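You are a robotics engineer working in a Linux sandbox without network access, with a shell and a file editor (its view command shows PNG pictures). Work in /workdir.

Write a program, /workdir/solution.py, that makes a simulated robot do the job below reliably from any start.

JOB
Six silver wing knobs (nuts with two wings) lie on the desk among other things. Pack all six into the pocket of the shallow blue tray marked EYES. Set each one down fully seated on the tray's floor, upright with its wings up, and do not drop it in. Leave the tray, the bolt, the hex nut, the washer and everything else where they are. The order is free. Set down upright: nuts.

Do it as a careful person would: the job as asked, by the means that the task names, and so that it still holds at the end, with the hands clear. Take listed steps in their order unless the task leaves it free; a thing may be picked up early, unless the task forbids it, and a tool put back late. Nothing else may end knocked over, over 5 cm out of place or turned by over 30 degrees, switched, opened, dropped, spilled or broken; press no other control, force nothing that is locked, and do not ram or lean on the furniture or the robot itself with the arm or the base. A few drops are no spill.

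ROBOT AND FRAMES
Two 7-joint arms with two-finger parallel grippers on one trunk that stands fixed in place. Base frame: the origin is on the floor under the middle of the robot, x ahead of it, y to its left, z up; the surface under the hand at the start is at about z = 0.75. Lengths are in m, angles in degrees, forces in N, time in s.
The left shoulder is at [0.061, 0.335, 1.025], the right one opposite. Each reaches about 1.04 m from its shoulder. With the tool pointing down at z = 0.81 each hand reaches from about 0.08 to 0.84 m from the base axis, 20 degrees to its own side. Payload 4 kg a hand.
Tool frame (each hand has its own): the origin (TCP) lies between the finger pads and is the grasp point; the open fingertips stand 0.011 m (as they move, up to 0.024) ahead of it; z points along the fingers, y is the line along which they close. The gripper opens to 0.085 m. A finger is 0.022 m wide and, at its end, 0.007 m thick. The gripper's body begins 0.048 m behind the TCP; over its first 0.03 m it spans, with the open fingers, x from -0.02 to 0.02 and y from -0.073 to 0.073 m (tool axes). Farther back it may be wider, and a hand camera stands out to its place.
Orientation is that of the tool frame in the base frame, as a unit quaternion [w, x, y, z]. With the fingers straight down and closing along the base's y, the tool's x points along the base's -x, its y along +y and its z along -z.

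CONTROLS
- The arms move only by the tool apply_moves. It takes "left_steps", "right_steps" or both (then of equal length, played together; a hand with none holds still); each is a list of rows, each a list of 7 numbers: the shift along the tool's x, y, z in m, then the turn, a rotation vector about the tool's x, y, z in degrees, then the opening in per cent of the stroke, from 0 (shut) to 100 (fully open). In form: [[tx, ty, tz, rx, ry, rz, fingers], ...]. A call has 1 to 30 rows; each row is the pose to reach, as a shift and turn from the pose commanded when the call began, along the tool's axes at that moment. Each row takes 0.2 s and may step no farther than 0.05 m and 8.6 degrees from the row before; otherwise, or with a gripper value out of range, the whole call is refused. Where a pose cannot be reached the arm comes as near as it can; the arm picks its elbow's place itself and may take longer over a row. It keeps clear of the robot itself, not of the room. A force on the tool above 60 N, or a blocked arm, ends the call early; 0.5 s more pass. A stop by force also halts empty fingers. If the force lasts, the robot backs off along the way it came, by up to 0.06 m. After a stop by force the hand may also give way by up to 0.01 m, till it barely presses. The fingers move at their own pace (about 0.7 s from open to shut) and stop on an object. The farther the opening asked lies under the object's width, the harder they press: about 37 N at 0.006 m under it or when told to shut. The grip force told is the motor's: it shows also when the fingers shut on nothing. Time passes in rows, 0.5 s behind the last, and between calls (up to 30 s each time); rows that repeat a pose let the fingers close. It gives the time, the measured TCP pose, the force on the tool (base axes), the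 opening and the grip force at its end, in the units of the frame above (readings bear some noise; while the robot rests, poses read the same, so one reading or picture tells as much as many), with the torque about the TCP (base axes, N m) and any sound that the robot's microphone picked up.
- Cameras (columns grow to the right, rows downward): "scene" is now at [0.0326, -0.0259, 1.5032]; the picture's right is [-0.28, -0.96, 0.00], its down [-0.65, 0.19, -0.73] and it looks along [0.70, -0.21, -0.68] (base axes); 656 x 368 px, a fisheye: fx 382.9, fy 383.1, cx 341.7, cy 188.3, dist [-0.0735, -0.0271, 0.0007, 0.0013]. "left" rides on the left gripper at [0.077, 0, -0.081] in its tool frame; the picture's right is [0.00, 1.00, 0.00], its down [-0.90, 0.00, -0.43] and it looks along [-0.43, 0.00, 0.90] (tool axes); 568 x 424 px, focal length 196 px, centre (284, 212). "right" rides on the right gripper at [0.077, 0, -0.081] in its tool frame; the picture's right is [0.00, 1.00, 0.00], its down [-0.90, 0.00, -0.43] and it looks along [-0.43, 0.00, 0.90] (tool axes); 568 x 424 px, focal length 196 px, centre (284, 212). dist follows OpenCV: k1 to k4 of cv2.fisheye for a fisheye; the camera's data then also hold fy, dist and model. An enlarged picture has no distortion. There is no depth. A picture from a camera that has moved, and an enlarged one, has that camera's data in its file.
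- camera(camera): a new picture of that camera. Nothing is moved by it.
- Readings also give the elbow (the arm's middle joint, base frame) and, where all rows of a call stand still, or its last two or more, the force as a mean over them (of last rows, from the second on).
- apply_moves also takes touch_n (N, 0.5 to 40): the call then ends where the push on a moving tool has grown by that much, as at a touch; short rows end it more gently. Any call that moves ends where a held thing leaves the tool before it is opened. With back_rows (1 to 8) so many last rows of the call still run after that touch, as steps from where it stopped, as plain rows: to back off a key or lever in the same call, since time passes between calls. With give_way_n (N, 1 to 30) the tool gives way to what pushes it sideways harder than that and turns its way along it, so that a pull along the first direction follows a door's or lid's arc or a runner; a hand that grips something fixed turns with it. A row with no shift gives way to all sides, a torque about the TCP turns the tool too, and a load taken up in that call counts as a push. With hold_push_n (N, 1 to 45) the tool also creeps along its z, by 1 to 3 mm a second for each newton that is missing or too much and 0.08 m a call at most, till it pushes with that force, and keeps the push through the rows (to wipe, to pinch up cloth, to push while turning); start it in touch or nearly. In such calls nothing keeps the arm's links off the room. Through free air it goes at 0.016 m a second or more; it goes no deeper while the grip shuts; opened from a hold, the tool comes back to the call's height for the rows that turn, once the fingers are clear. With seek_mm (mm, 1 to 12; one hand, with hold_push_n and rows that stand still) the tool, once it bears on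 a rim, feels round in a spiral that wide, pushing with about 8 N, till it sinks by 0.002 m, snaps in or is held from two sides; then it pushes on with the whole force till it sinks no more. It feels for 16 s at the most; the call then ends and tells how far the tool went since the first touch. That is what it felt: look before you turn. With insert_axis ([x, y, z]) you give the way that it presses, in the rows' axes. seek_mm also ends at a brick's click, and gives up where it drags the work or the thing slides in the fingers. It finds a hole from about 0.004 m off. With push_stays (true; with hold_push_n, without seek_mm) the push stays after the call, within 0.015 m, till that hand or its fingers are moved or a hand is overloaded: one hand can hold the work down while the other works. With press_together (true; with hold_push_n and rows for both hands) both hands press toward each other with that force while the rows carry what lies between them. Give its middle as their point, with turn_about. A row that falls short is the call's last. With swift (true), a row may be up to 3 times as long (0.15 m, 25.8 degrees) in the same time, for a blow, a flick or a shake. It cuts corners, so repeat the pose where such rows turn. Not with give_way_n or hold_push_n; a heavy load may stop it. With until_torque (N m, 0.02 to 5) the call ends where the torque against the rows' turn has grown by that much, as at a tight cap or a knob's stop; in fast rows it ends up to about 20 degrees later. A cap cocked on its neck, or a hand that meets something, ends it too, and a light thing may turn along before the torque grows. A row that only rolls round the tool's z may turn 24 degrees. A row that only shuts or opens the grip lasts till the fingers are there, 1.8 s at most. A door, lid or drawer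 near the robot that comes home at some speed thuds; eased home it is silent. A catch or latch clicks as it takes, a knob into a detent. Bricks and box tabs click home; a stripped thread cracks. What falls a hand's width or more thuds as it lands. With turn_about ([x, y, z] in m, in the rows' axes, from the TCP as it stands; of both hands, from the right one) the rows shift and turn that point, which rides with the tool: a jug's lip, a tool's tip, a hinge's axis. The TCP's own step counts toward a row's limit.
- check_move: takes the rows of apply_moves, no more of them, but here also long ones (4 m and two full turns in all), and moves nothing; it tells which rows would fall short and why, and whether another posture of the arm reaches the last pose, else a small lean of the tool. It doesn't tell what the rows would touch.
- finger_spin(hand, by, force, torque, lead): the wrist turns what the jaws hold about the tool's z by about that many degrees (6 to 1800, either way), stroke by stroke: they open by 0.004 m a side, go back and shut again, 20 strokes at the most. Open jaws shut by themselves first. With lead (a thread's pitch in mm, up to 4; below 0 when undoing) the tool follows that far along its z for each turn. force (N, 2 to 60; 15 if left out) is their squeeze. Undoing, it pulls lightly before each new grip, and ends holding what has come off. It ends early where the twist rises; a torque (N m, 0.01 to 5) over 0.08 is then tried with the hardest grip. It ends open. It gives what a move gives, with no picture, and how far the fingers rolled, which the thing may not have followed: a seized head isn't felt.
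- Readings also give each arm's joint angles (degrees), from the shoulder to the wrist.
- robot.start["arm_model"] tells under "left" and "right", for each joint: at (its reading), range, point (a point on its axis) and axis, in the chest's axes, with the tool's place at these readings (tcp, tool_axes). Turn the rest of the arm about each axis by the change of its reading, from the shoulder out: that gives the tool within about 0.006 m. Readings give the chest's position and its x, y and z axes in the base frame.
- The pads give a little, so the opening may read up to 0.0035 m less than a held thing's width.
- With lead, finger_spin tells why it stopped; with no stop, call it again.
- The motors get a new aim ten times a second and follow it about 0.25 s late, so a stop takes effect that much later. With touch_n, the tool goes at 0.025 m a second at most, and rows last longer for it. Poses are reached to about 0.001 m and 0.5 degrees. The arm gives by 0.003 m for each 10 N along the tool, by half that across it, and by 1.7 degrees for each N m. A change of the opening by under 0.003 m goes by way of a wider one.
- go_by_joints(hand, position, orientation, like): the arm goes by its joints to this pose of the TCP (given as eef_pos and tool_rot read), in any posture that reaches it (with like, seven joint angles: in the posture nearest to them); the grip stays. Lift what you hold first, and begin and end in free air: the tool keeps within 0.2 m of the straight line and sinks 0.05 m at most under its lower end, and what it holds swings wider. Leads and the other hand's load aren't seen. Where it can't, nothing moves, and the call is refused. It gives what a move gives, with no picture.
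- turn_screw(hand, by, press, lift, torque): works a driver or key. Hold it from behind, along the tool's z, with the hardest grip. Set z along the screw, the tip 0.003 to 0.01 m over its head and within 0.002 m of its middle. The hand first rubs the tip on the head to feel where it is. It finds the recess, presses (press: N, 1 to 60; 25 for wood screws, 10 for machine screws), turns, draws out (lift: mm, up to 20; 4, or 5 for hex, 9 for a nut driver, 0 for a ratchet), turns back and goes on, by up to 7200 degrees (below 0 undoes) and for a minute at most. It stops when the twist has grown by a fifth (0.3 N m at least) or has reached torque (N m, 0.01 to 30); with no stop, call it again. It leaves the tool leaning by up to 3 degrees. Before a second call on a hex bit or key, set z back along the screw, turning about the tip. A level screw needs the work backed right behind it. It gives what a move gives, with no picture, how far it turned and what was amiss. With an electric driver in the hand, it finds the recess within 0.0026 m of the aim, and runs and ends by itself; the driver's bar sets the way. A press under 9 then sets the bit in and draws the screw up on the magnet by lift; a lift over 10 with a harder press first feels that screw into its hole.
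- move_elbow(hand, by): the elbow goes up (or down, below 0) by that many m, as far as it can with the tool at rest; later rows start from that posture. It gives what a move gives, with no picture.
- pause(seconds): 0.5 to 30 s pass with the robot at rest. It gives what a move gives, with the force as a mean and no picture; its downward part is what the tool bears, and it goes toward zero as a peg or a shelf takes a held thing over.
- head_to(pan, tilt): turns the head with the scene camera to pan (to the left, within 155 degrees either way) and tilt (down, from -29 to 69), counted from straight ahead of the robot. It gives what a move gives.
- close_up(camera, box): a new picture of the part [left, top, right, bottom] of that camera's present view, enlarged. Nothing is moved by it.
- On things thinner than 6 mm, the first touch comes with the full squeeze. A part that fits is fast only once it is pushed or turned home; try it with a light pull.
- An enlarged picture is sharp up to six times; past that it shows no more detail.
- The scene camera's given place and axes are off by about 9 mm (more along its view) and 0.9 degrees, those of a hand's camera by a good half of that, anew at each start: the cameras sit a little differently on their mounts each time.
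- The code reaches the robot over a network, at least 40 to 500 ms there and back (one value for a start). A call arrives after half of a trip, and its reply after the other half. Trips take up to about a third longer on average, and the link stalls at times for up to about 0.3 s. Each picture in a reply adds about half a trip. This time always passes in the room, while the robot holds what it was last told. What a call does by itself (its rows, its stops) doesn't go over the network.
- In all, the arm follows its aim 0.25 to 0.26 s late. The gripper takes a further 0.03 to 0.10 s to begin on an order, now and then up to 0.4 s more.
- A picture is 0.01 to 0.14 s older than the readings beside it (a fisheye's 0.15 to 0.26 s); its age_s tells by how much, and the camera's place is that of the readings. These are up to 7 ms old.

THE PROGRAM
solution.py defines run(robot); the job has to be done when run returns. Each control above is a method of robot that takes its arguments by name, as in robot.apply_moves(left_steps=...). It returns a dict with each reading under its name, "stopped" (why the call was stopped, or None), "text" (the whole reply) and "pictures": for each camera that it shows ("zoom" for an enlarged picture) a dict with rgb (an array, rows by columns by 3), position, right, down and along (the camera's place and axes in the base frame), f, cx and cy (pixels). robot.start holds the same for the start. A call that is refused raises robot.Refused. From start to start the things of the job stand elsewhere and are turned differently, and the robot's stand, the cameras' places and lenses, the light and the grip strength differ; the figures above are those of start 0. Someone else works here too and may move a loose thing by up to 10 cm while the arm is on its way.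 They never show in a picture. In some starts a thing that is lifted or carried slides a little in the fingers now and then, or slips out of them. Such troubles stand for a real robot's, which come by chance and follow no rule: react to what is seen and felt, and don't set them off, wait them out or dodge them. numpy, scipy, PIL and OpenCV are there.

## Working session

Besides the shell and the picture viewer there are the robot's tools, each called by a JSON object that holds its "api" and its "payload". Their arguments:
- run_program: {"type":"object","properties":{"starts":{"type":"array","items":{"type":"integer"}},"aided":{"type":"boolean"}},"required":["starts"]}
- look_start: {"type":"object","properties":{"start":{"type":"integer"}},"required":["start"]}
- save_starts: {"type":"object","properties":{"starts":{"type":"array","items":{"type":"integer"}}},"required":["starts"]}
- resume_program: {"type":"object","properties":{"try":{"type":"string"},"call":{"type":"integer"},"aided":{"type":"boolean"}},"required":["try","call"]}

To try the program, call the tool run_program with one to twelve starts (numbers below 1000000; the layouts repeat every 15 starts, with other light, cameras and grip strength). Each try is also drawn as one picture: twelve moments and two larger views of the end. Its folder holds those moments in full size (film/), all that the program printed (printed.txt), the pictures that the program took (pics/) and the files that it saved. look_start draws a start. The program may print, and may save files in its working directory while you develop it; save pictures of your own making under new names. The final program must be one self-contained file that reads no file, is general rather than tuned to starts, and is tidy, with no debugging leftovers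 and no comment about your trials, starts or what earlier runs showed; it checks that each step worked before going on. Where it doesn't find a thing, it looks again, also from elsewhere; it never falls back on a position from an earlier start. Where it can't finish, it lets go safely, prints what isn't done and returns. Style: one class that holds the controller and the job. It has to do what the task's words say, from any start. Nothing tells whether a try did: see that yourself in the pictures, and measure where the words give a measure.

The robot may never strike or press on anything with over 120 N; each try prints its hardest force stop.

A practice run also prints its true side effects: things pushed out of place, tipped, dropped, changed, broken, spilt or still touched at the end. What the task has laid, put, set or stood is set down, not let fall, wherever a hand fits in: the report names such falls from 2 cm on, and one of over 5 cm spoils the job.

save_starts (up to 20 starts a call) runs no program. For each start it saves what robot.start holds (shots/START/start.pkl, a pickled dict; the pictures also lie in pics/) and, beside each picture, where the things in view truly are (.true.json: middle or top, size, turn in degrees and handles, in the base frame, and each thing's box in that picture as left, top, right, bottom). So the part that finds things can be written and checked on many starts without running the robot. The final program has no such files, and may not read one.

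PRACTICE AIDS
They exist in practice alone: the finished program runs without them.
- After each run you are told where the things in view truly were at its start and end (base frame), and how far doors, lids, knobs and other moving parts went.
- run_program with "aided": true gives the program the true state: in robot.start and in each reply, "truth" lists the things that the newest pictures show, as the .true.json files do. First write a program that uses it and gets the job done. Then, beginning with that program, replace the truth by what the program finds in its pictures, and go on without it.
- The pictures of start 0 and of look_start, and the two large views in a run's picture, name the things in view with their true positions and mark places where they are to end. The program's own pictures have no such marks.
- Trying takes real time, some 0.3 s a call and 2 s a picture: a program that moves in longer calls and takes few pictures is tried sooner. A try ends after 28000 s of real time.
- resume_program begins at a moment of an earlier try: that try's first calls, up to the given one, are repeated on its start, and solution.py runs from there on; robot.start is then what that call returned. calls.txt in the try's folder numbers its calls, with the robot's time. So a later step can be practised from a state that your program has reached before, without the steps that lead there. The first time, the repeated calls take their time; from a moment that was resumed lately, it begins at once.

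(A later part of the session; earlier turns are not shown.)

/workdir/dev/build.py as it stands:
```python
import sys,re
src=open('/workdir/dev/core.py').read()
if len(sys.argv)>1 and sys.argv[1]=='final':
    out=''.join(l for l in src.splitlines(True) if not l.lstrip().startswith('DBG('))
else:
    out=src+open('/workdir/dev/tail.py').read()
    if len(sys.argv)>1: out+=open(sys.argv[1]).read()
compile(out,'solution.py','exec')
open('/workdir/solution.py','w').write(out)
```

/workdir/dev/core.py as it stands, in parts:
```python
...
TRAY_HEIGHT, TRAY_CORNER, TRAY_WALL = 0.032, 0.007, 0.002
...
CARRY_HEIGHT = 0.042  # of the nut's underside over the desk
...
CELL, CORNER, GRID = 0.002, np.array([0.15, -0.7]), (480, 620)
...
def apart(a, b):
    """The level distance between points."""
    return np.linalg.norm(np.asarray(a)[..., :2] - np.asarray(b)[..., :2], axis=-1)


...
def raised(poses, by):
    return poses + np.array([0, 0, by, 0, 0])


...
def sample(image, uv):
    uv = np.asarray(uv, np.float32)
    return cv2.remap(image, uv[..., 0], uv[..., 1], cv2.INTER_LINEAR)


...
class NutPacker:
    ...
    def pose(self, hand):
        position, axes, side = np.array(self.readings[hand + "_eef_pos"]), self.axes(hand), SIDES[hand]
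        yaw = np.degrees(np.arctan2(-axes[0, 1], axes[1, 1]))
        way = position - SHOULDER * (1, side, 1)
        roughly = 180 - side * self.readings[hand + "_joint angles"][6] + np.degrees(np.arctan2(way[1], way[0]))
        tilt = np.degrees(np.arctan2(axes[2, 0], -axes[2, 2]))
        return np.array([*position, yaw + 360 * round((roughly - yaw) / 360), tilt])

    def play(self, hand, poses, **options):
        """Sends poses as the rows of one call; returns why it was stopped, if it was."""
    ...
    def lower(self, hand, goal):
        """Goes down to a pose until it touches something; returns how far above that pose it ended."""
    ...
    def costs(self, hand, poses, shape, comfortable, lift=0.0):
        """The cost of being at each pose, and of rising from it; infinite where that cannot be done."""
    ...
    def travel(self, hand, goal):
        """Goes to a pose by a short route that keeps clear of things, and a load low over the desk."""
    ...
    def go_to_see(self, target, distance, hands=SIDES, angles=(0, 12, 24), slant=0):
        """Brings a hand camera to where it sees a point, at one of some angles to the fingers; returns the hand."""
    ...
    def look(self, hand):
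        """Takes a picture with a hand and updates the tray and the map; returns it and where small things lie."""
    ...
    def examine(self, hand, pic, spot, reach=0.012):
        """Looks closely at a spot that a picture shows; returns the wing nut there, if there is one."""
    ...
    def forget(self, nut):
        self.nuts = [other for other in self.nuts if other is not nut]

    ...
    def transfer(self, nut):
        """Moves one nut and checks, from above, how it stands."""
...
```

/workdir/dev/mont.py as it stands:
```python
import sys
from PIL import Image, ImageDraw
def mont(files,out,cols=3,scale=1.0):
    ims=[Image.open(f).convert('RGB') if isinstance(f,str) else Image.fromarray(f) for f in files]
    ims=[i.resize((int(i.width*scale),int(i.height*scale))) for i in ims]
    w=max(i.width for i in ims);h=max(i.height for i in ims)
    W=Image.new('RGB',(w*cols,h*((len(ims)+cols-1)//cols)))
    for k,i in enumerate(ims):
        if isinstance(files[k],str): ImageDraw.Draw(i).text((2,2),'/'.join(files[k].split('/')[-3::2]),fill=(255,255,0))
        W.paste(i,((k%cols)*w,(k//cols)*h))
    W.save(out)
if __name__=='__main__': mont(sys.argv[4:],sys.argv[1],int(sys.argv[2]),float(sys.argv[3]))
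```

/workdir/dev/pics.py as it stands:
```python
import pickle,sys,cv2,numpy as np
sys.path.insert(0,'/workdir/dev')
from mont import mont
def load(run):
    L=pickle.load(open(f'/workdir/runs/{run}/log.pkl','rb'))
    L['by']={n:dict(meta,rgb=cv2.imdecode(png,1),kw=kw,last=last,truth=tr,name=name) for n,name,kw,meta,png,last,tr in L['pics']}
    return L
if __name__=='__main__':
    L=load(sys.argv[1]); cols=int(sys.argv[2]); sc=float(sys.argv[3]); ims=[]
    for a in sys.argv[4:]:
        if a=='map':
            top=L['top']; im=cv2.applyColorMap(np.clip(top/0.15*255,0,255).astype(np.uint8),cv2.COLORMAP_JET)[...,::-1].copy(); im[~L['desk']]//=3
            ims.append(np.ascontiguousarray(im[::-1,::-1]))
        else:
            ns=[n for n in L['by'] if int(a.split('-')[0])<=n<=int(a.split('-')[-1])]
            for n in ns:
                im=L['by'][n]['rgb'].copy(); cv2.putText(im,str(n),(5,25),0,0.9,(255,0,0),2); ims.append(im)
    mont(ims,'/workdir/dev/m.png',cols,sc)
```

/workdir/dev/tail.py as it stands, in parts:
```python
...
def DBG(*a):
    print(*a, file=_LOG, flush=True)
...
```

{"api": "run_program", "payload": {"starts": [0], "aided": true}}

```text
start 0: the program ran to its end; ended at 269 s after 148 calls; force stops 0; side effects: none; picture: runs/006_start0/film.png
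truly, at the start (base frame, m): wing nut middle [0.624, 0.194, 0.76], turned 164.0 degrees; eye tray middle [0.619, -0.095, 0.766], turned -69.0 degrees; wing nut middle [0.663, 0.066, 0.76], turned 85.0 degrees; wing nut middle [0.405, -0.022, 0.76], turned -81.0 degrees; wing nut middle [0.511, -0.149, 0.76], turned -78.0 degrees; wing nut middle [0.45, -0.289, 0.76], turned 108.0 degrees; wing nut middle [0.42, -0.342, 0.76], turned 64.0 degrees; bolt middle [0.53, 0.1, 0.759], turned -90.0 degrees; nut middle [0.49, -0.025, 0.754], turned -90.0 degrees; brass screw eye middle [0.75, 0.09, 0.804], turned -90.0 degrees; brass screw eye middle [0.75, 0.15, 0.804], turned -90.0 degrees; washer middle [0.56, -0.26, 0.751], turned -90.0 degrees; brass screw eye middle [0.75, 0.21, 0.804], turned -90.0 degrees; test block middle [0.75, 0.15, 0.772], turned -90.0 degrees; eraser middle [0.73, -0.12, 0.756], turned -90.0 degrees; pen pot middle [0.7, -0.25, 0.799], turned -90.0 degrees
truly, at the end (base frame, m): wing nut middle [0.615, -0.136, 0.764], turned -159.0 degrees; eye tray middle [0.619, -0.095, 0.766], turned -69.0 degrees; wing nut middle [0.642, -0.087, 0.764], turned 21.0 degrees; wing nut middle [0.622, -0.052, 0.764], turned -159.0 degrees; wing nut middle [0.653, -0.121, 0.764], turned 21.0 degrees; wing nut middle [0.601, -0.103, 0.764], turned 9.0 degrees; capture button middle [0.375, 0.63, 0.784], slid to -0.0 (shut 0.0, open 0.002); vision computer middle [0.752, -0.41, 0.934], turned -90.0 degrees; pen pot middle [0.7, -0.25, 0.799], turned -90.0 degrees
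truly, parts that move: vision computer power button slides from 0 (shut) to 2 (open) mm: -0 at the start, -0 to -0 on the way, -0 at the end; capture button slides from 0 (shut) to 2 (open) mm: -0 at the start, -0 to -0 on the way, -0 at the end
Looking again, as no grip reaches a nut
Looking again, as the fingers did not close on the nut as they should
Looking again, as no grip reaches a nut
Looking again, as no grip reaches a nut
Looking again, as no grip reaches a nut
Looking again, as no grip reaches a nut
5 of 6 wing nuts stand in the tray.
```

```bash
cd /workdir; grep -v '^#' runs/006_start0/dbg.txt | cut -c1-220 | sed 's/np.float64//g; s/np.float32//g' | head -130
```

```text
        TRUTH ('wing nut', 0.624, 0.194, 0.76, 164, 0) ('eye tray', 0.619, -0.095, 0.766, -69, 0) ('wing nut', 0.663, 0.066, 0.76, 85, 0) ('wing nut', 0.405, -0.022, 0.76, -81, 0) ('wing nut', 0.511, -0.149, 0.76, -78, 0
   travel left [ 0.38   0.501  0.959 90.     0.   ] [ 0.373  0.138  0.892 30.     0.   ] straight clear [0.07] [0.263 0.074] 0
calibrate left [-8.5  3.7  2.9 -0.3] 0.9
      tray [  0.6222  -0.0965 111.4413] 0.44
      fit [0.412 0.242] [('u', [0.3992, 0.2336], 48, (0.32), (0.44)), ('l', [0.3945, 0.2446], 294, (0.35), (0.34))]
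      fit [ 0.404 -0.02 ] [('u', [0.406, -0.021], 103, (0.65), (0.47)), ('l', [0.4089, -0.0202], 74, (0.3), (0.02))]
      fit [0.528 0.092] [('u', [0.5208, 0.0887], 84, (0.27), (0.29)), ('l', [0.5219, 0.0918], 89, (0.37), (0.57))]
      fit [ 0.488 -0.022] [('u', [0.4889, -0.0237], 115, (0.41), (0.11)), ('l', [0.4914, -0.0232], 57, (0.28), (-0.11))]
   travel left [ 0.37   0.136  0.89  30.018  0.192] [ 0.456  0.184  0.989 90.     0.   ] straight clear [0.044] [0.079 0.053] 0
      fit [0.526 0.114] [('u', [0.53, 0.1025], 90, (0.34), (0.5)), ('l', [0.514, 0.1023], 270, (0.3), (0.04))]
      fit [0.528 0.092] [('u', [0.5282, 0.0925], 84, (0.34), (0.53)), ('l', [0.515, 0.0823], 264, (0.29), (0.04))]
      fit [0.62  0.194] [('u', [0.6216, 0.1946], 164, (0.7), (0.46)), ('l', [0.6206, 0.1968], 144, (0.3), (0.1))]
      fit [0.658 0.074] [('u', [0.661, 0.0675], 87, (0.62), (0.42)), ('l', [0.6643, 0.0664], 86, (0.42), (0.5))]
   travel left [ 0.456  0.184  0.99  90.     0.081] [  0.563   0.113   0.967 105.     12.   ] straight clear [0.055] [0.111 0.055] 0
      tray [  0.6187  -0.0982 111.7884] 0.58
      fit [ 0.6  -0.02] [('u', [0.6147, -0.0269], 22, (0.28), (0.48)), ('l', [0.6039, -0.0259], 200, (0.3), (0.0))]
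      fit [ 0.562 -0.036] [('u', [0.5639, -0.0474], 24, (0.29), (0.48)), ('l', [0.556, -0.0517], 57, (0.35), (0.45))]
      fit [ 0.544 -0.046] [('u', [0.5573, -0.0485], 41, (0.28), (0.43)), ('l', [0.5545, -0.0562], 74, (0.41), (0.44))]
      fit [ 0.538 -0.062] [('u', [0.5507, -0.0633], 104, (0.33), (0.34)), ('l', [0.5537, -0.0604], 63, (0.45), (0.52))]
      fit [ 0.544 -0.082] [('u', [0.5518, -0.0653], 93, (0.29), (0.29)), ('l', [0.5529, -0.0657], 91, (0.35), (0.28))]
      fit [ 0.55  -0.098] [('u', [0.5618, -0.0916], 112, (0.28), (0.41)), ('l', [0.5527, -0.0854], 323, (0.19), (0.13))]
      fit [ 0.49  -0.026] [('u', [0.4877, -0.0244], 43, (0.24), (-0.19)), ('l', [0.4873, -0.0262], 295, (0.25), (-0.09))]
      fit [ 0.562 -0.128] [('u', [0.5736, -0.1224], 111, (0.28), (0.43)), ('l', [0.5726, -0.1122], 133, (0.21), (0.08))]
      fit [0.53  0.114] [('u', [0.5261, 0.1015], 95, (0.32), (0.52)), ('l', [0.5316, 0.1033], 96, (0.34), (0.04))]
      fit [ 0.51 -0.15] [('u', [0.5102, -0.1503], 110, (0.48), (0.3)), ('l', [0.5081, -0.15], 306, (0.3), (0.13))]
   travel left [  0.565   0.114   0.967 105.09   11.845] [ 0.38  0.5   0.96 90.    0.  ] straight clear [0.07] [0.07  0.306] 0
   travel right [  0.382  -0.499   0.962 270.081  -0.162] [  0.44   -0.009   0.914 270.     12.   ] [[0.41, -0.35, 0.95, 261.14, 3.52], [0.42, -0.16, 0.93, 264.87, 8.73]] clear [0.024] [0.071 0.06 ] 0
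calibrate right [-0.9  4.3 -5.3 -0.2] 0.93
      tray [  0.62    -0.098  111.5698] 0.58
      fit [ 0.49  -0.026] [('u', [0.49, -0.0259], 119, (0.34), (-0.18)), ('l', [0.4906, -0.0363], 182, (0.37), (0.14))]
      fit [0.528 0.094] [('u', [0.5223, 0.0885], 91, (0.31), (0.64)), ('l', [0.5176, 0.1042], 264, (0.35), (0.08))]
      fit [ 0.588 -0.024] [('u', [0.6019, -0.0169], 21, (0.23), (0.38)), ('l', [0.5915, -0.0189], 188, (0.27), (0.0))]
      fit [0.528 0.116] [('u', [0.524, 0.1185], 82, (0.28), (0.23)), ('l', [0.5175, 0.1052], 264, (0.35), (0.08))]
      fit [ 0.612 -0.016] [('u', [0.6257, -0.018], -4, (0.28), (0.34)), ('l', [0.5971, -0.0167], 188, (0.26), (-0.0))]
   travel right [  0.438  -0.008   0.914 269.928  12.09 ] [  0.42   -0.472   0.967 255.     12.   ] [[0.43, -0.15, 0.94, 269.04, 11.34], [0.41, -0.26, 0.93, 253.79, 11.45]] clear [0.02] [0.061 0.032] 0
      fit [ 0.42  -0.344] [('u', [0.4199, -0.3427], 64, (0.58), (0.33)), ('l', [0.4227, -0.3466], 14, (0.31), (0.26))]
   travel right [  0.42   -0.473   0.966 255.183  12.231] [  0.471  -0.269   0.967 195.     12.   ] [[0.44, -0.41, 0.97, 245.57, 13.08], [0.44, -0.36, 0.97, 224.5, 11.35]] clear [0.024] [0.062 0.038] 0
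      tray [  0.6198  -0.0944 111.4284] 0.8
TROUBLE no grip reaches a nut
  plan [ 0.4199 -0.3427  0.7596] 64 upright right [  0.42   -0.343   0.776 243.977   0.   ] skew 0 cost 0.16 floor 0.752 30
   travel right [  0.474  -0.269   0.969 194.786  12.148] [  0.42   -0.343   0.836 243.977   0.   ] straight clear [0.035] [0.037 0.041] 0
      fit [ 0.42  -0.343] [('u', [0.4197, -0.3424], 64, (0.72), (0.68)), ('l', [0.4223, -0.3509], 17, (0.32), (0.16))]
  plan [ 0.4197 -0.3424  0.7596] 64 upright right [  0.42   -0.342   0.776 243.762   0.   ] skew 0 cost 0.14 floor 0.752 30
   travel right [  0.418  -0.343   0.836 243.755  -0.147] [  0.42   -0.342   0.806 243.762   0.   ] straight clear [0.032] [0.042 0.032] 0
        TRUTH ('wing nut', 0.419, -0.342, 0.76, 63, 0)
        TRUTH ('wing nut', 0.418, -0.34, 0.8, 63, 0)
  place [  0.5993  -0.1024   0.7779 201.4284   0.    ] cost 0.12 0.752
   travel right [  0.417  -0.342   0.814 244.011  -0.255] [  0.599  -0.102   0.818 201.428   0.   ] [[0.48, -0.34, 0.81, 303.05, -11.23], [0.52, -0.2, 0.81, 257.06, -10.75]] clear [0.008] [0.034 0.015] 0
        TRUTH ('wing nut', 0.501, -0.27, 0.799, 99, 11)
        TRUTH ('wing nut', 0.603, -0.103, 0.805, 21, 0)
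        TRUTH ('wing nut', 0.602, -0.103, 0.805, 21, 0)
      tray [  0.6185  -0.0958 111.2855] 0.9
  place [  0.639   -0.0878   0.7779 201.2855   0.    ] cost 0.18 0.752
   travel right [  0.6    -0.104   0.82  201.204   0.042] [  0.639  -0.088   0.818 201.286   0.   ] straight clear [0.014] [0.019 0.014] 0
        TRUTH ('wing nut', 0.642, -0.088, 0.803, 21, 0)
      tray [  0.6168  -0.0964 111.2118] 0.62
  place [  0.5963  -0.1044   0.7779 189.2118   0.    ] cost 0.11 0.752
   travel right [  0.639  -0.089   0.818 201.205  -0.176] [  0.596  -0.104   0.818 189.212   0.   ] straight clear [0.013] [0.013 0.013] 0
        TRUTH ('wing nut', 0.6, -0.103, 0.804, 9, 0)
      tray [  0.6187  -0.0956 111.1787] 0.9
  place [  0.5982  -0.1035   0.7779 189.1787   0.    ] cost 0.16 0.752
   travel right [  0.598  -0.104   0.819 189.175   0.018] [  0.598  -0.104   0.818 189.179   0.   ] [[0.6, -0.1, 0.82, 189.18, 0.01], [0.6, -0.1, 0.82, 189.18, 0.01]] clear [0.012] [0.015 0.013] 0
        TRUTH ('wing nut', 0.6, -0.104, 0.803, 9, 0)
        TRUTH ('wing nut', 0.601, -0.103, 0.763, 9, 0)
  set down 0.0003 True
        TRUTH ('wing nut', 0.601, -0.103, 0.764, 9, 0)
   travel right [  0.598  -0.104   0.837 189.642   0.134] [  0.524  -0.123   0.889 195.      0.   ] straight clear [0.028] [0.029 0.085] 0
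      tray [  0.6193  -0.0952 110.9502] 0.86
      fit [ 0.598 -0.103] [('u', [0.5998, -0.1028], 9, (0.83), (0.77)), ('l', [0.6003, -0.1057], 44, (0.27), (0.11))]
  plan [ 0.5102 -0.1503  0.7596] 110 upright right [  0.51   -0.15    0.776 109.91    0.   ] skew 0 cost 0.21 floor 0.752 25
   travel right [  0.524  -0.125   0.889 194.705  -0.114] [  0.51   -0.15    0.836 109.91    0.   ] straight clear [0.05] [0.085 0.051] 0
      tray [  0.62    -0.0935 111.5784] 0.63
      fit [ 0.51 -0.15] [('u', [0.5108, -0.1489], 102, (0.69), (0.53)), ('l', [0.5041, -0.1446], 235, (0.35), (0.09))]
  plan [ 0.5108 -0.1489  0.7596] 102 upright right [  0.511  -0.149   0.776 101.778   0.   ] skew 0 cost 0.23 floor 0.752 25
   travel right [  0.51   -0.147   0.836 109.95   -0.188] [  0.511  -0.149   0.806 101.778   0.   ] straight clear [0.043] [0.051 0.043] 0
        TRUTH ('wing nut', 0.511, -0.148, 0.76, -78, 0)
        TRUTH ('wing nut', 0.51, -0.149, 0.801, -78, 1)
  place [  0.6541  -0.1198   0.7779 201.5784   0.    ] cost 0.21 0.752
   travel right [  0.51   -0.148   0.816 101.768  -0.106] [  0.654  -0.12    0.818 201.578   0.   ] [[0.53, -0.14, 0.82, 135.93, 3.96], [0.63, -0.12, 0.82, 173.89, 0.84]] clear [0.011] [0.052 0.015] 0
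        TRUTH ('wing nut', 0.656, -0.119, 0.804, 22, 0)
      tray [  0.6178  -0.0957 111.2339] 0.69
  place [  0.6517  -0.1222   0.7779 201.2339   0.    ] cost 0.18 0.752
   travel right [  0.655  -0.12    0.819 201.901   0.044] [  0.652  -0.122   0.818 201.234   0.   ] [[0.65, -0.12, 0.82, 201.68, 0.03], [0.65, -0.12, 0.82, 201.46, 0.01]] clear [0.013] [0.014 0.014] 0
        TRUTH ('wing nut', 0.653, -0.122, 0.802, 21, 1)
        TRUTH ('wing nut', 0.652, -0.121, 0.764, 21, 1)
  set down 0.001 True
        TRUTH ('wing nut', 0.653, -0.121, 0.764, 21, 0)
   travel right [  0.653  -0.123   0.837 200.979   0.   ] [  0.577  -0.142   0.889 195.      0.   ] [[0.63, -0.13, 0.85, 198.99, 0.0], [0.6, -0.14, 0.87, 196.99, 0.0]] clear [0.023] [0.025 0.047] 0
      tray [  0.6197  -0.0951 -68.6487] 0.99
      fit [ 0.651 -0.121] [('u', [0.6534, -0.1215], 21, (0.86), (0.83)), ('l', [0.6539, -0.1245], 55, (0.32), (0.25))]
  plan [ 0.406  -0.021   0.7596] 103 upright right [  0.406  -0.021   0.776 283.22    0.   ] skew 0 cost 0.19 floor 0.752 20
   travel right [  0.574  -0.143   0.89  195.06    0.227] [  0.406  -0.021   0.836 283.22    0.   ] straight clear [0.047] [0.045 0.064] 0
      tray [  0.6218  -0.0987 111.3329] 0.52
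      fit [ 0.406 -0.021] [('u', [0.4049, -0.0229], 99, (0.66), (0.43)), ('l', [0.4017, -0.0306], 336, (0.28), (-0.05))]
  plan [ 0.4049 -0.0229  0.7596] 99 upright right [  0.405  -0.023   0.776 279.263   0.   ] skew 0 cost 0.21 floor 0.752 20
   travel right [  0.409  -0.019   0.836 283.074  -0.143] [  0.405  -0.023   0.806 279.263   0.   ] straight clear [0.05] [0.062 0.05 ] 0
        TRUTH ('wing nut', 0.402, -0.022, 0.76, -81, 1)
        TRUTH ('wing nut', 0.401, -0.022, 0.802, -81, 0)
  place [  0.6288  -0.0562   0.7779 201.3329   0.    ] cost 0.20 0.752
   travel right [  0.402  -0.021   0.821 279.333   0.289] [  0.629  -0.056   0.818 201.333   0.   ] [[0.54, 0.0, 0.82, 228.36, 2.2], [0.59, -0.01, 0.82, 217.38, 3.19]] clear [0.008] [0.068 0.015] 0
        TRUTH ('wing nut', 0.631, -0.057, 0.801, -159, 1)
      tray [  0.6173  -0.096  111.2909] 0.68
  place [  0.6244  -0.0535   0.7779 201.2909   0.    ] cost 0.14 0.752
   travel right [  0.631  -0.057   0.82  201.203   0.254] [  0.624  -0.054   0.818 201.291   0.   ] straight clear [0.013] [0.013 0.015] 0
        TRUTH ('wing nut', 0.624, -0.054, 0.8, -159, 1)
        TRUTH ('wing nut', 0.622, -0.052, 0.764, -159, 1)
  set down 0.004 True
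        TRUTH ('wing nut', 0.622, -0.052, 0.764, -159, 0)
   travel right [  0.623  -0.055   0.841 201.317  -0.091] [  0.548  -0.072   0.889 195.      0.   ] straight clear [0.03] [0.03  0.078] 0
      tray [  0.6196  -0.0952 111.3754] 0.98
      fit [ 0.623 -0.052] [('u', [0.6215, -0.0527], 21, (0.87), (0.87)), ('l', [0.6222, -0.0558], 55, (0.35), (0.27))]
  plan [0.661  0.0675 0.7596] 87 upright left [  0.659   0.062   0.778  70.007 -31.   ] skew -17 cost 1.43 floor 0.752 15
   travel right [  0.548  -0.07    0.887 194.932  -0.128] [  0.38  -0.5    0.96 270.     0.  ] straight clear [0.035] [0.078 0.11 ] 0
   travel left [ 0.38   0.5    0.959 90.     0.   ] [  0.659   0.062   0.838  70.007 -31.   ] [[0.47, 0.32, 0.92, 43.74, -13.69], [0.56, 0.15, 0.89, 48.59, -25.07]] clear [0.011] [0.306 0.011] 0
      fit [0.661 0.068] [('u', [0.6627, 0.0651], 85, (0.78), (0.78)), ('l', [0.6565, 0.084], 257, (0.32), (0.1))]
  plan [0.6627 0.0651 0.7596] 85 upright left [  0.66    0.06    0.778  68.122 -31.   ] skew -17 cost 1.30 floor 0.752 15
   travel left [  0.656   0.062   0.839  70.108 -31.031] [  0.66    0.06    0.808  68.122 -31.   ] straight clear [0.011] [0.015 0.011] 0
        TRUTH ('wing nut', 0.662, 0.066, 0.76, 85, 0)
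        TRUTH ('wing nut', 0.663, 0.066, 0.801, 85, 0)
  place [  0.6341  -0.0876   0.7801   4.3754 -31.    ] cost 0.44 0.752
   travel left [  0.66    0.06    0.82   68.005 -30.917] [  0.634  -0.088   0.82    4.375 -31.   ] [[0.67, -0.02, 0.82, 31.93, -35.85], [0.65, -0.05, 0.83, 12.29, -31.71]] clear [0.012] [0.018 0.018] 0
        TRUTH ('wing nut', 0.639, -0.087, 0.803, 21, 0)
        TRUTH ('wing nut', 0.64, -0.087, 0.803, 21, 0)
      tray [  0.62    -0.0954 111.9709] 0.59
  place [  0.6345  -0.0877   0.7801   4.9709 -31.    ] cost 0.42 0.752
   travel left [  0.633  -0.088   0.822   4.312 -31.108] [  0.634  -0.088   0.82    4.971 -31.   ] straight clear [0.018] [0.019 0.018] 0
        TRUTH ('wing nut', 0.642, -0.086, 0.802, 22, 0)
        TRUTH ('wing nut', 0.642, -0.087, 0.764, 22, 0)
  set down 0.002 True
        TRUTH ('wing nut', 0.642, -0.087, 0.764, 21, 0)
```

View /workdir/runs/006_start0/film.png

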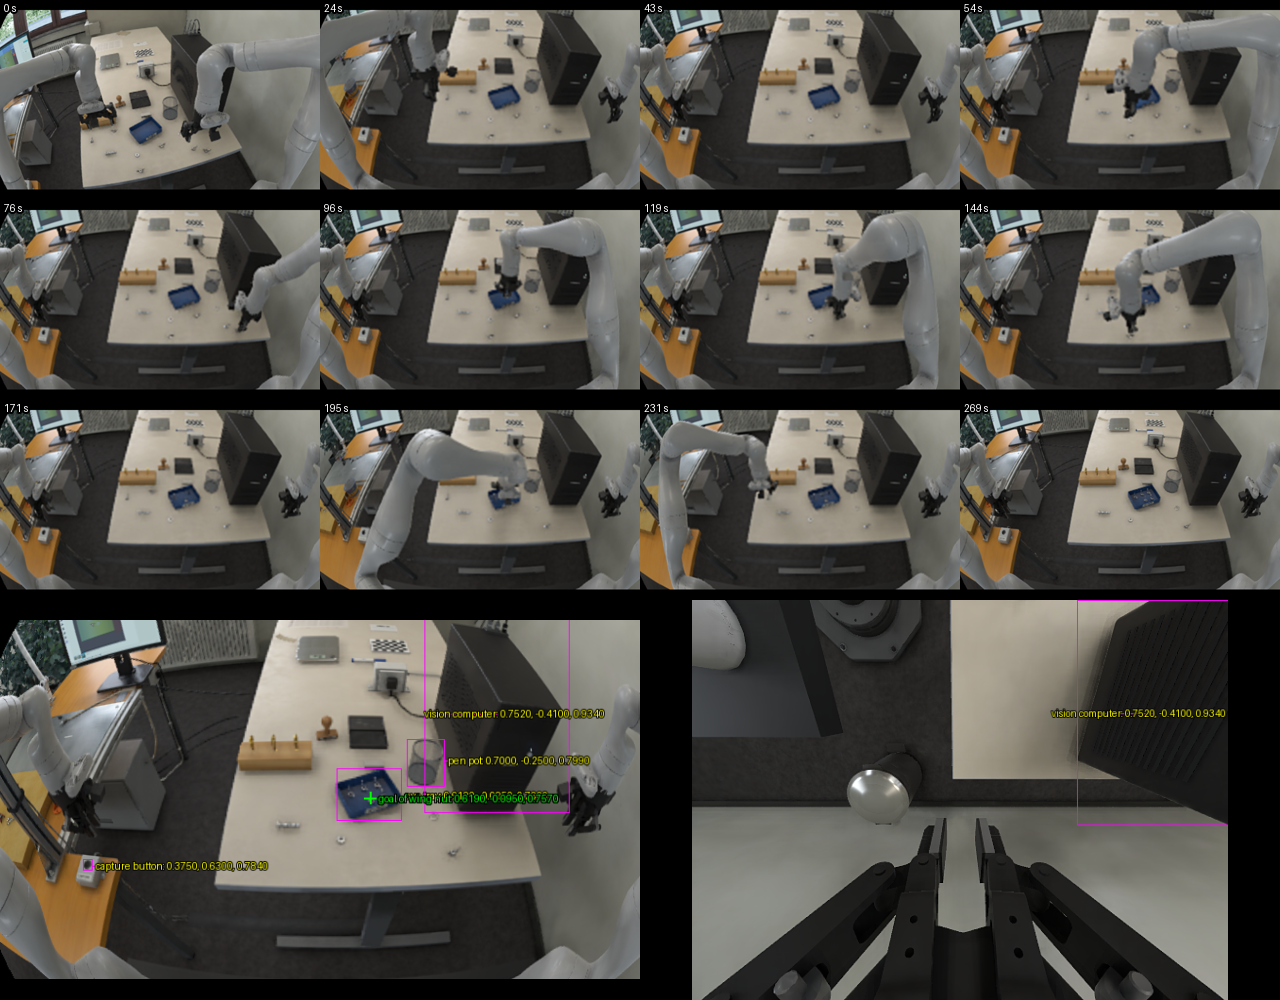

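```bash
cd /workdir; awk '/plan \[ 0.406  -0.021/{f=1} f{print; n++} n>32{exit}' runs/006_start0/dbg.txt | cut -c1-200 | sed 's/np.float64//g; s/np.float32//g'; tail -1 runs/006_start0/dbg.txt; python dev/pics.py 006_start0 3 0.9 4 map 8 21 
```

```text
  plan [ 0.406  -0.021   0.7596] 103 upright right [  0.406  -0.021   0.776 283.22    0.   ] skew 0 cost 0.19 floor 0.752 20
   travel right [  0.574  -0.143   0.89  195.06    0.227] [  0.406  -0.021   0.836 283.22    0.   ] straight clear [0.047] [0.045 0.064] 0
#84 apply_moves right t=143.5 rows=13 p=[0.4087, -0.0193, 0.8357] w=0.0274 F=[0.4, 0.2, 0.6] j=[ 23  40 -29  98  25  49  40] 
#85 camera {'camera': 'right'}
      tray [  0.6218  -0.0987 111.3329] 0.52
#86 close_up {'camera': 'right', 'box': [223, 165, 338, 251]}
      fit [ 0.406 -0.021] [('u', [0.4049, -0.0229], 99, (0.66), (0.43)), ('l', [0.4017, -0.0306], 336, (0.28), (-0.05))]
  plan [ 0.4049 -0.0229  0.7596] 99 upright right [  0.405  -0.023   0.776 279.263   0.   ] skew 0 cost 0.21 floor 0.752 20
   travel right [  0.409  -0.019   0.836 283.074  -0.143] [  0.405  -0.023   0.806 279.263   0.   ] straight clear [0.05] [0.062 0.05 ] 0
#87 apply_moves right t=146.5 rows=2 p=[0.4056, -0.0224, 0.8046] w=0.0274 F=[-0.6, -1.1, -0.3] j=[ 24  42 -27 101  26  43  35] 
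#88 apply_moves right t=149.1 rows=10 p=[0.4023, -0.0223, 0.7781] w=0.0274 F=[0.0, -0.4, -0.2] j=[ 26  44 -25 103  27  39  34] 
#89 apply_moves right t=150.1 rows=2 p=[0.4022, -0.0222, 0.7781] w=0.0123 F=[0.4, 0.4, 0.2] j=[ 26  44 -25 103  27  39  34] 
        TRUTH ('wing nut', 0.402, -0.022, 0.76, -81, 1)
#90 apply_moves right t=151.6 rows=5 p=[0.4016, -0.0213, 0.8206] w=0.0123 F=[-0.7, 0.1, 0.8] j=[ 24  40 -28 100  24  46  36] 
        TRUTH ('wing nut', 0.401, -0.022, 0.802, -81, 0)
  place [  0.6288  -0.0562   0.7779 201.3329   0.    ] cost 0.20 0.752
   travel right [  0.402  -0.021   0.821 279.333   0.289] [  0.629  -0.056   0.818 201.333   0.   ] [[0.54, 0.0, 0.82, 228.36, 2.2], [0.59, -0.01, 0.82, 217.38, 3.19]] clear [0.008] [0.068 0.015] 0
#91 apply_moves right t=156.5 rows=17 p=[0.631, -0.0572, 0.8199] w=0.0123 F=[0.8, 0.7, 0.5] j=[23 56 -7 59  7 65 -8] 
        TRUTH ('wing nut', 0.631, -0.057, 0.801, -159, 1)
#92 camera {'camera': 'right'}
      tray [  0.6173  -0.096  111.2909] 0.68
  place [  0.6244  -0.0535   0.7779 201.2909   0.    ] cost 0.14 0.752
   travel right [  0.631  -0.057   0.82  201.203   0.254] [  0.624  -0.054   0.818 201.291   0.   ] straight clear [0.013] [0.013 0.015] 0
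#93 apply_moves right t=158.4 rows=2 p=[0.6242, -0.0538, 0.8187] w=0.0123 F=[0.2, 0.1, -0.2] j=[23 56 -7 60  6 64 -8] 
        TRUTH ('wing nut', 0.624, -0.054, 0.8, -159, 1)
#94 apply_moves right t=161.0 rows=14 p=[0.6226, -0.052, 0.7819] w=0.0123 F=[0.3, -0.6, 0.4] j=[23 58 -7 62  7 60 -9] stopped in row 10 (right hand): the force on the tool changed by as much as was as
        TRUTH ('wing nut', 0.622, -0.052, 0.764, -159, 1)
  set down 0.004 True
#95 apply_moves right t=162.0 rows=2 p=[0.6231, -0.0525, 0.7819] w=0.0202 F=[-1.0, 0.1, 0.3] j=[23 58 -7 62  7 60 -9] 
        TRUTH ('wing nut', 0.622, -0.052, 0.764, -159, 0)
#96 apply_moves right t=164.0 rows=7 p=[0.6229, -0.0551, 0.8409] w=0.0202 F=[0.6, -0.2, 0.5] j=[23 54 -7 60  6 67 -8] 
   travel right [  0.623  -0.055   0.841 201.317  -0.091] [  0.548  -0.072   0.889 195.      0.   ] straight clear [0.03] [0.03  0.078] 0
#97 apply_moves right t=165.4 rows=4 p=[0.5481, -0.0698, 0.8866] w=0.0202 F=[-0.1, 0.0, 0.4] j=[ 25  41  -6  77   5  62 -17] 
real 414 cpu 81
```

View /workdir/dev/m.png

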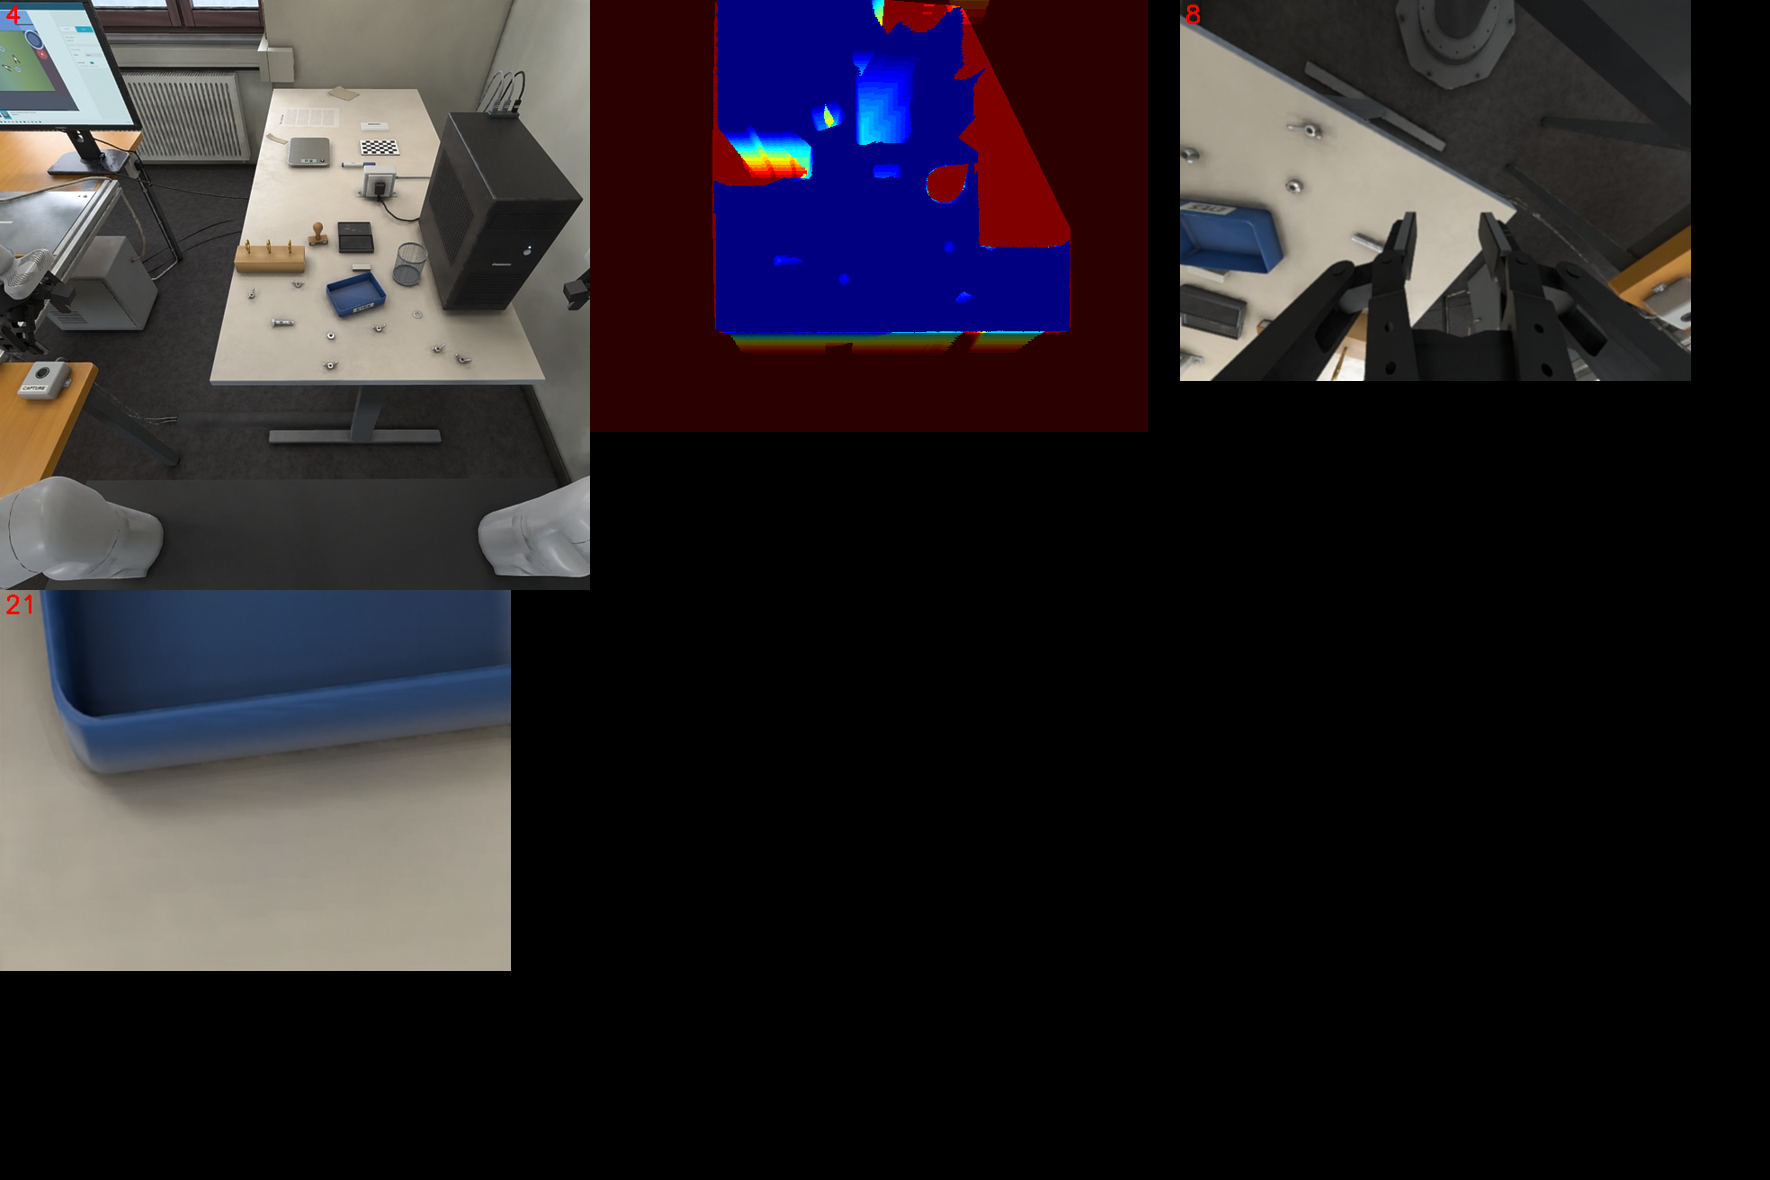

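```bash
cd /workdir; cat > dev/ed.py <<'E'
class Ed:
    def __init__(s,path='/workdir/dev/core.py'): s.p=path; s.s=open(path).read()
    def rep(s,a,b,n=1):
        assert s.s.count(a)==n,(a,s.s.count(a))
        s.s=s.s.replace(a,b)
    def between(s,a,b,new):
        assert s.s.count(a)==1,(a,s.s.count(a))
        i=s.s.index(a); j=s.s.index(b,i+1)
        s.s=s.s[:i]+new+s.s[j:]
    def save(s): open(s.p,'w').write(s.s)
E
python - <<'E'
import sys; sys.path.insert(0,'dev')
from ed import Ed
e=Ed()
e.rep('TRAY_HEIGHT, TRAY_CORNER, TRAY_WALL = 0.032, 0.007, 0.002','TRAY_HEIGHT, TRAY_CORNER, TRAY_WALL, TRAY_FLOOR = 0.032, 0.007, 0.0035, 0.004')
e.rep('2 * TRAY_WALL','TRAY_WALL')
e.rep('DESK_Z + TRAY_WALL','DESK_Z + TRAY_FLOOR',3)
e.between('    def lower(self','    def set_fingers','''    def lower(self, hand, goal):
        """Goes down to a pose, in stages that each correct the one before, until it touches something.

        Returns how far above the pose it ended, and whether by a touch.
        """
        height = self.pose(hand)[2] - goal[2]
        for above, step in ((height - 0.012, 0.005), (0.01, 0.005), (0.0, 0.002)):
            start = self.pose(hand)
            rows = int(np.ceil((start[2] - goal[2] - above) / step))
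            if rows > 0 and above >= 0:
                if self.play(hand, np.linspace(start, raised(goal, above), min(rows, 30) + 1)[1:], touch_n=3):
                    return self.pose(hand)[2] - goal[2], True
        return self.pose(hand)[2] - goal[2], False

''')
e.rep('''        self.travel(hand, raised(grip["pose"], 0.03))
''','''        self.travel(hand, raised(grip["pose"], 0.04))
''')
e.rep('''        if score < 0.45:
            return
        if self.tray is not None:
''','''        if score < 0.45:
            return
        if self.tray is not None:
            if score < self.tray_score and apart(tray, self.tray) < 0.007 and abs(np.sin(np.radians(tray[2] - self.tray[2]))) < 0.08:
                return
''')
e.rep('''        self.tray = tray

''','''        self.tray, self.tray_score = tray, min(score, 0.85)

''')
e.rep('''        self.tray = None
''','''        self.tray, self.tray_score = None, 0.0
''')
e.rep('(girth > 0.0035)','(girth > 0.0045)')
e.rep('''        return pic, CORNER + CELL * np.argwhere(peaks)''','''        DBG("      spots", [(*np.round(CORNER + CELL * k, 3).tolist(), round(1000 * float(girth[tuple(k)]), 1)) for k in np.argwhere(peaks)])
        return pic, CORNER + CELL * np.argwhere(peaks)''')
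e.rep('''        cost = self.costs(hand, poses, shape, 0.008, CARRY_HEIGHT) + spots[:, 3] + 0.0003 * np.abs(poses[:, 3] - grip["yaw"])
''','''        cost = self.costs(hand, poses, shape, 0.008, CARRY_HEIGHT) + spots[:, 3]
        change = np.abs(poses - grip["pose"])
        cost += 0.0003 * change[:, 3] + 0.3 * ((apart(poses, grip["pose"]) > 0.008) | (change[:, 3] > 6))
''')
e.rep('dict(grip, pose=pose, yaw=pose[3])','dict(grip, pose=pose)')
e.rep('self.grip["yaw"] = pose[3]','self.grip["pose"] = pose')
e.rep('''            try:
                self.transfer(nut)
''','''            try:
                if nut["tries"]:
                    self.confirm(self.go_to_see(nut["centre"], 0.22, slant=10), nut)
                self.transfer(nut)
''')
e.rep('''            pic, _ = self.look(hand)
            if self.examine(hand, pic, nut["centre"]) is not nut:
                self.forget(nut)
                raise RuntimeError("a nut is no longer where it was seen")
''','''            self.confirm(hand, nut)
''')
e.rep('''    def scan(self''','''    def confirm(self, hand, nut):
        """Checks that a nut is still where it was seen, and measures it anew."""
        pic, _ = self.look(hand)
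        if self.examine(hand, pic, nut["centre"]) is not nut:
            self.forget(nut)
            raise RuntimeError("a nut is no longer where it was seen")

    def scan(self''')
e.rep('if nut["score"] < 0.44 or','if nut["score"] < (0.45 if nut["rest"] == "upright" else 0.5) or')
e.rep('''round(f["yaw"]), round(f["score"], 2), round(f["wings"], 2))''','''round(f["yaw"]), round(float(f["score"]), 2), round(float(f["wings"]), 2))''')
e.save()
E
python dev/build.py
```

```text
(no output)
```

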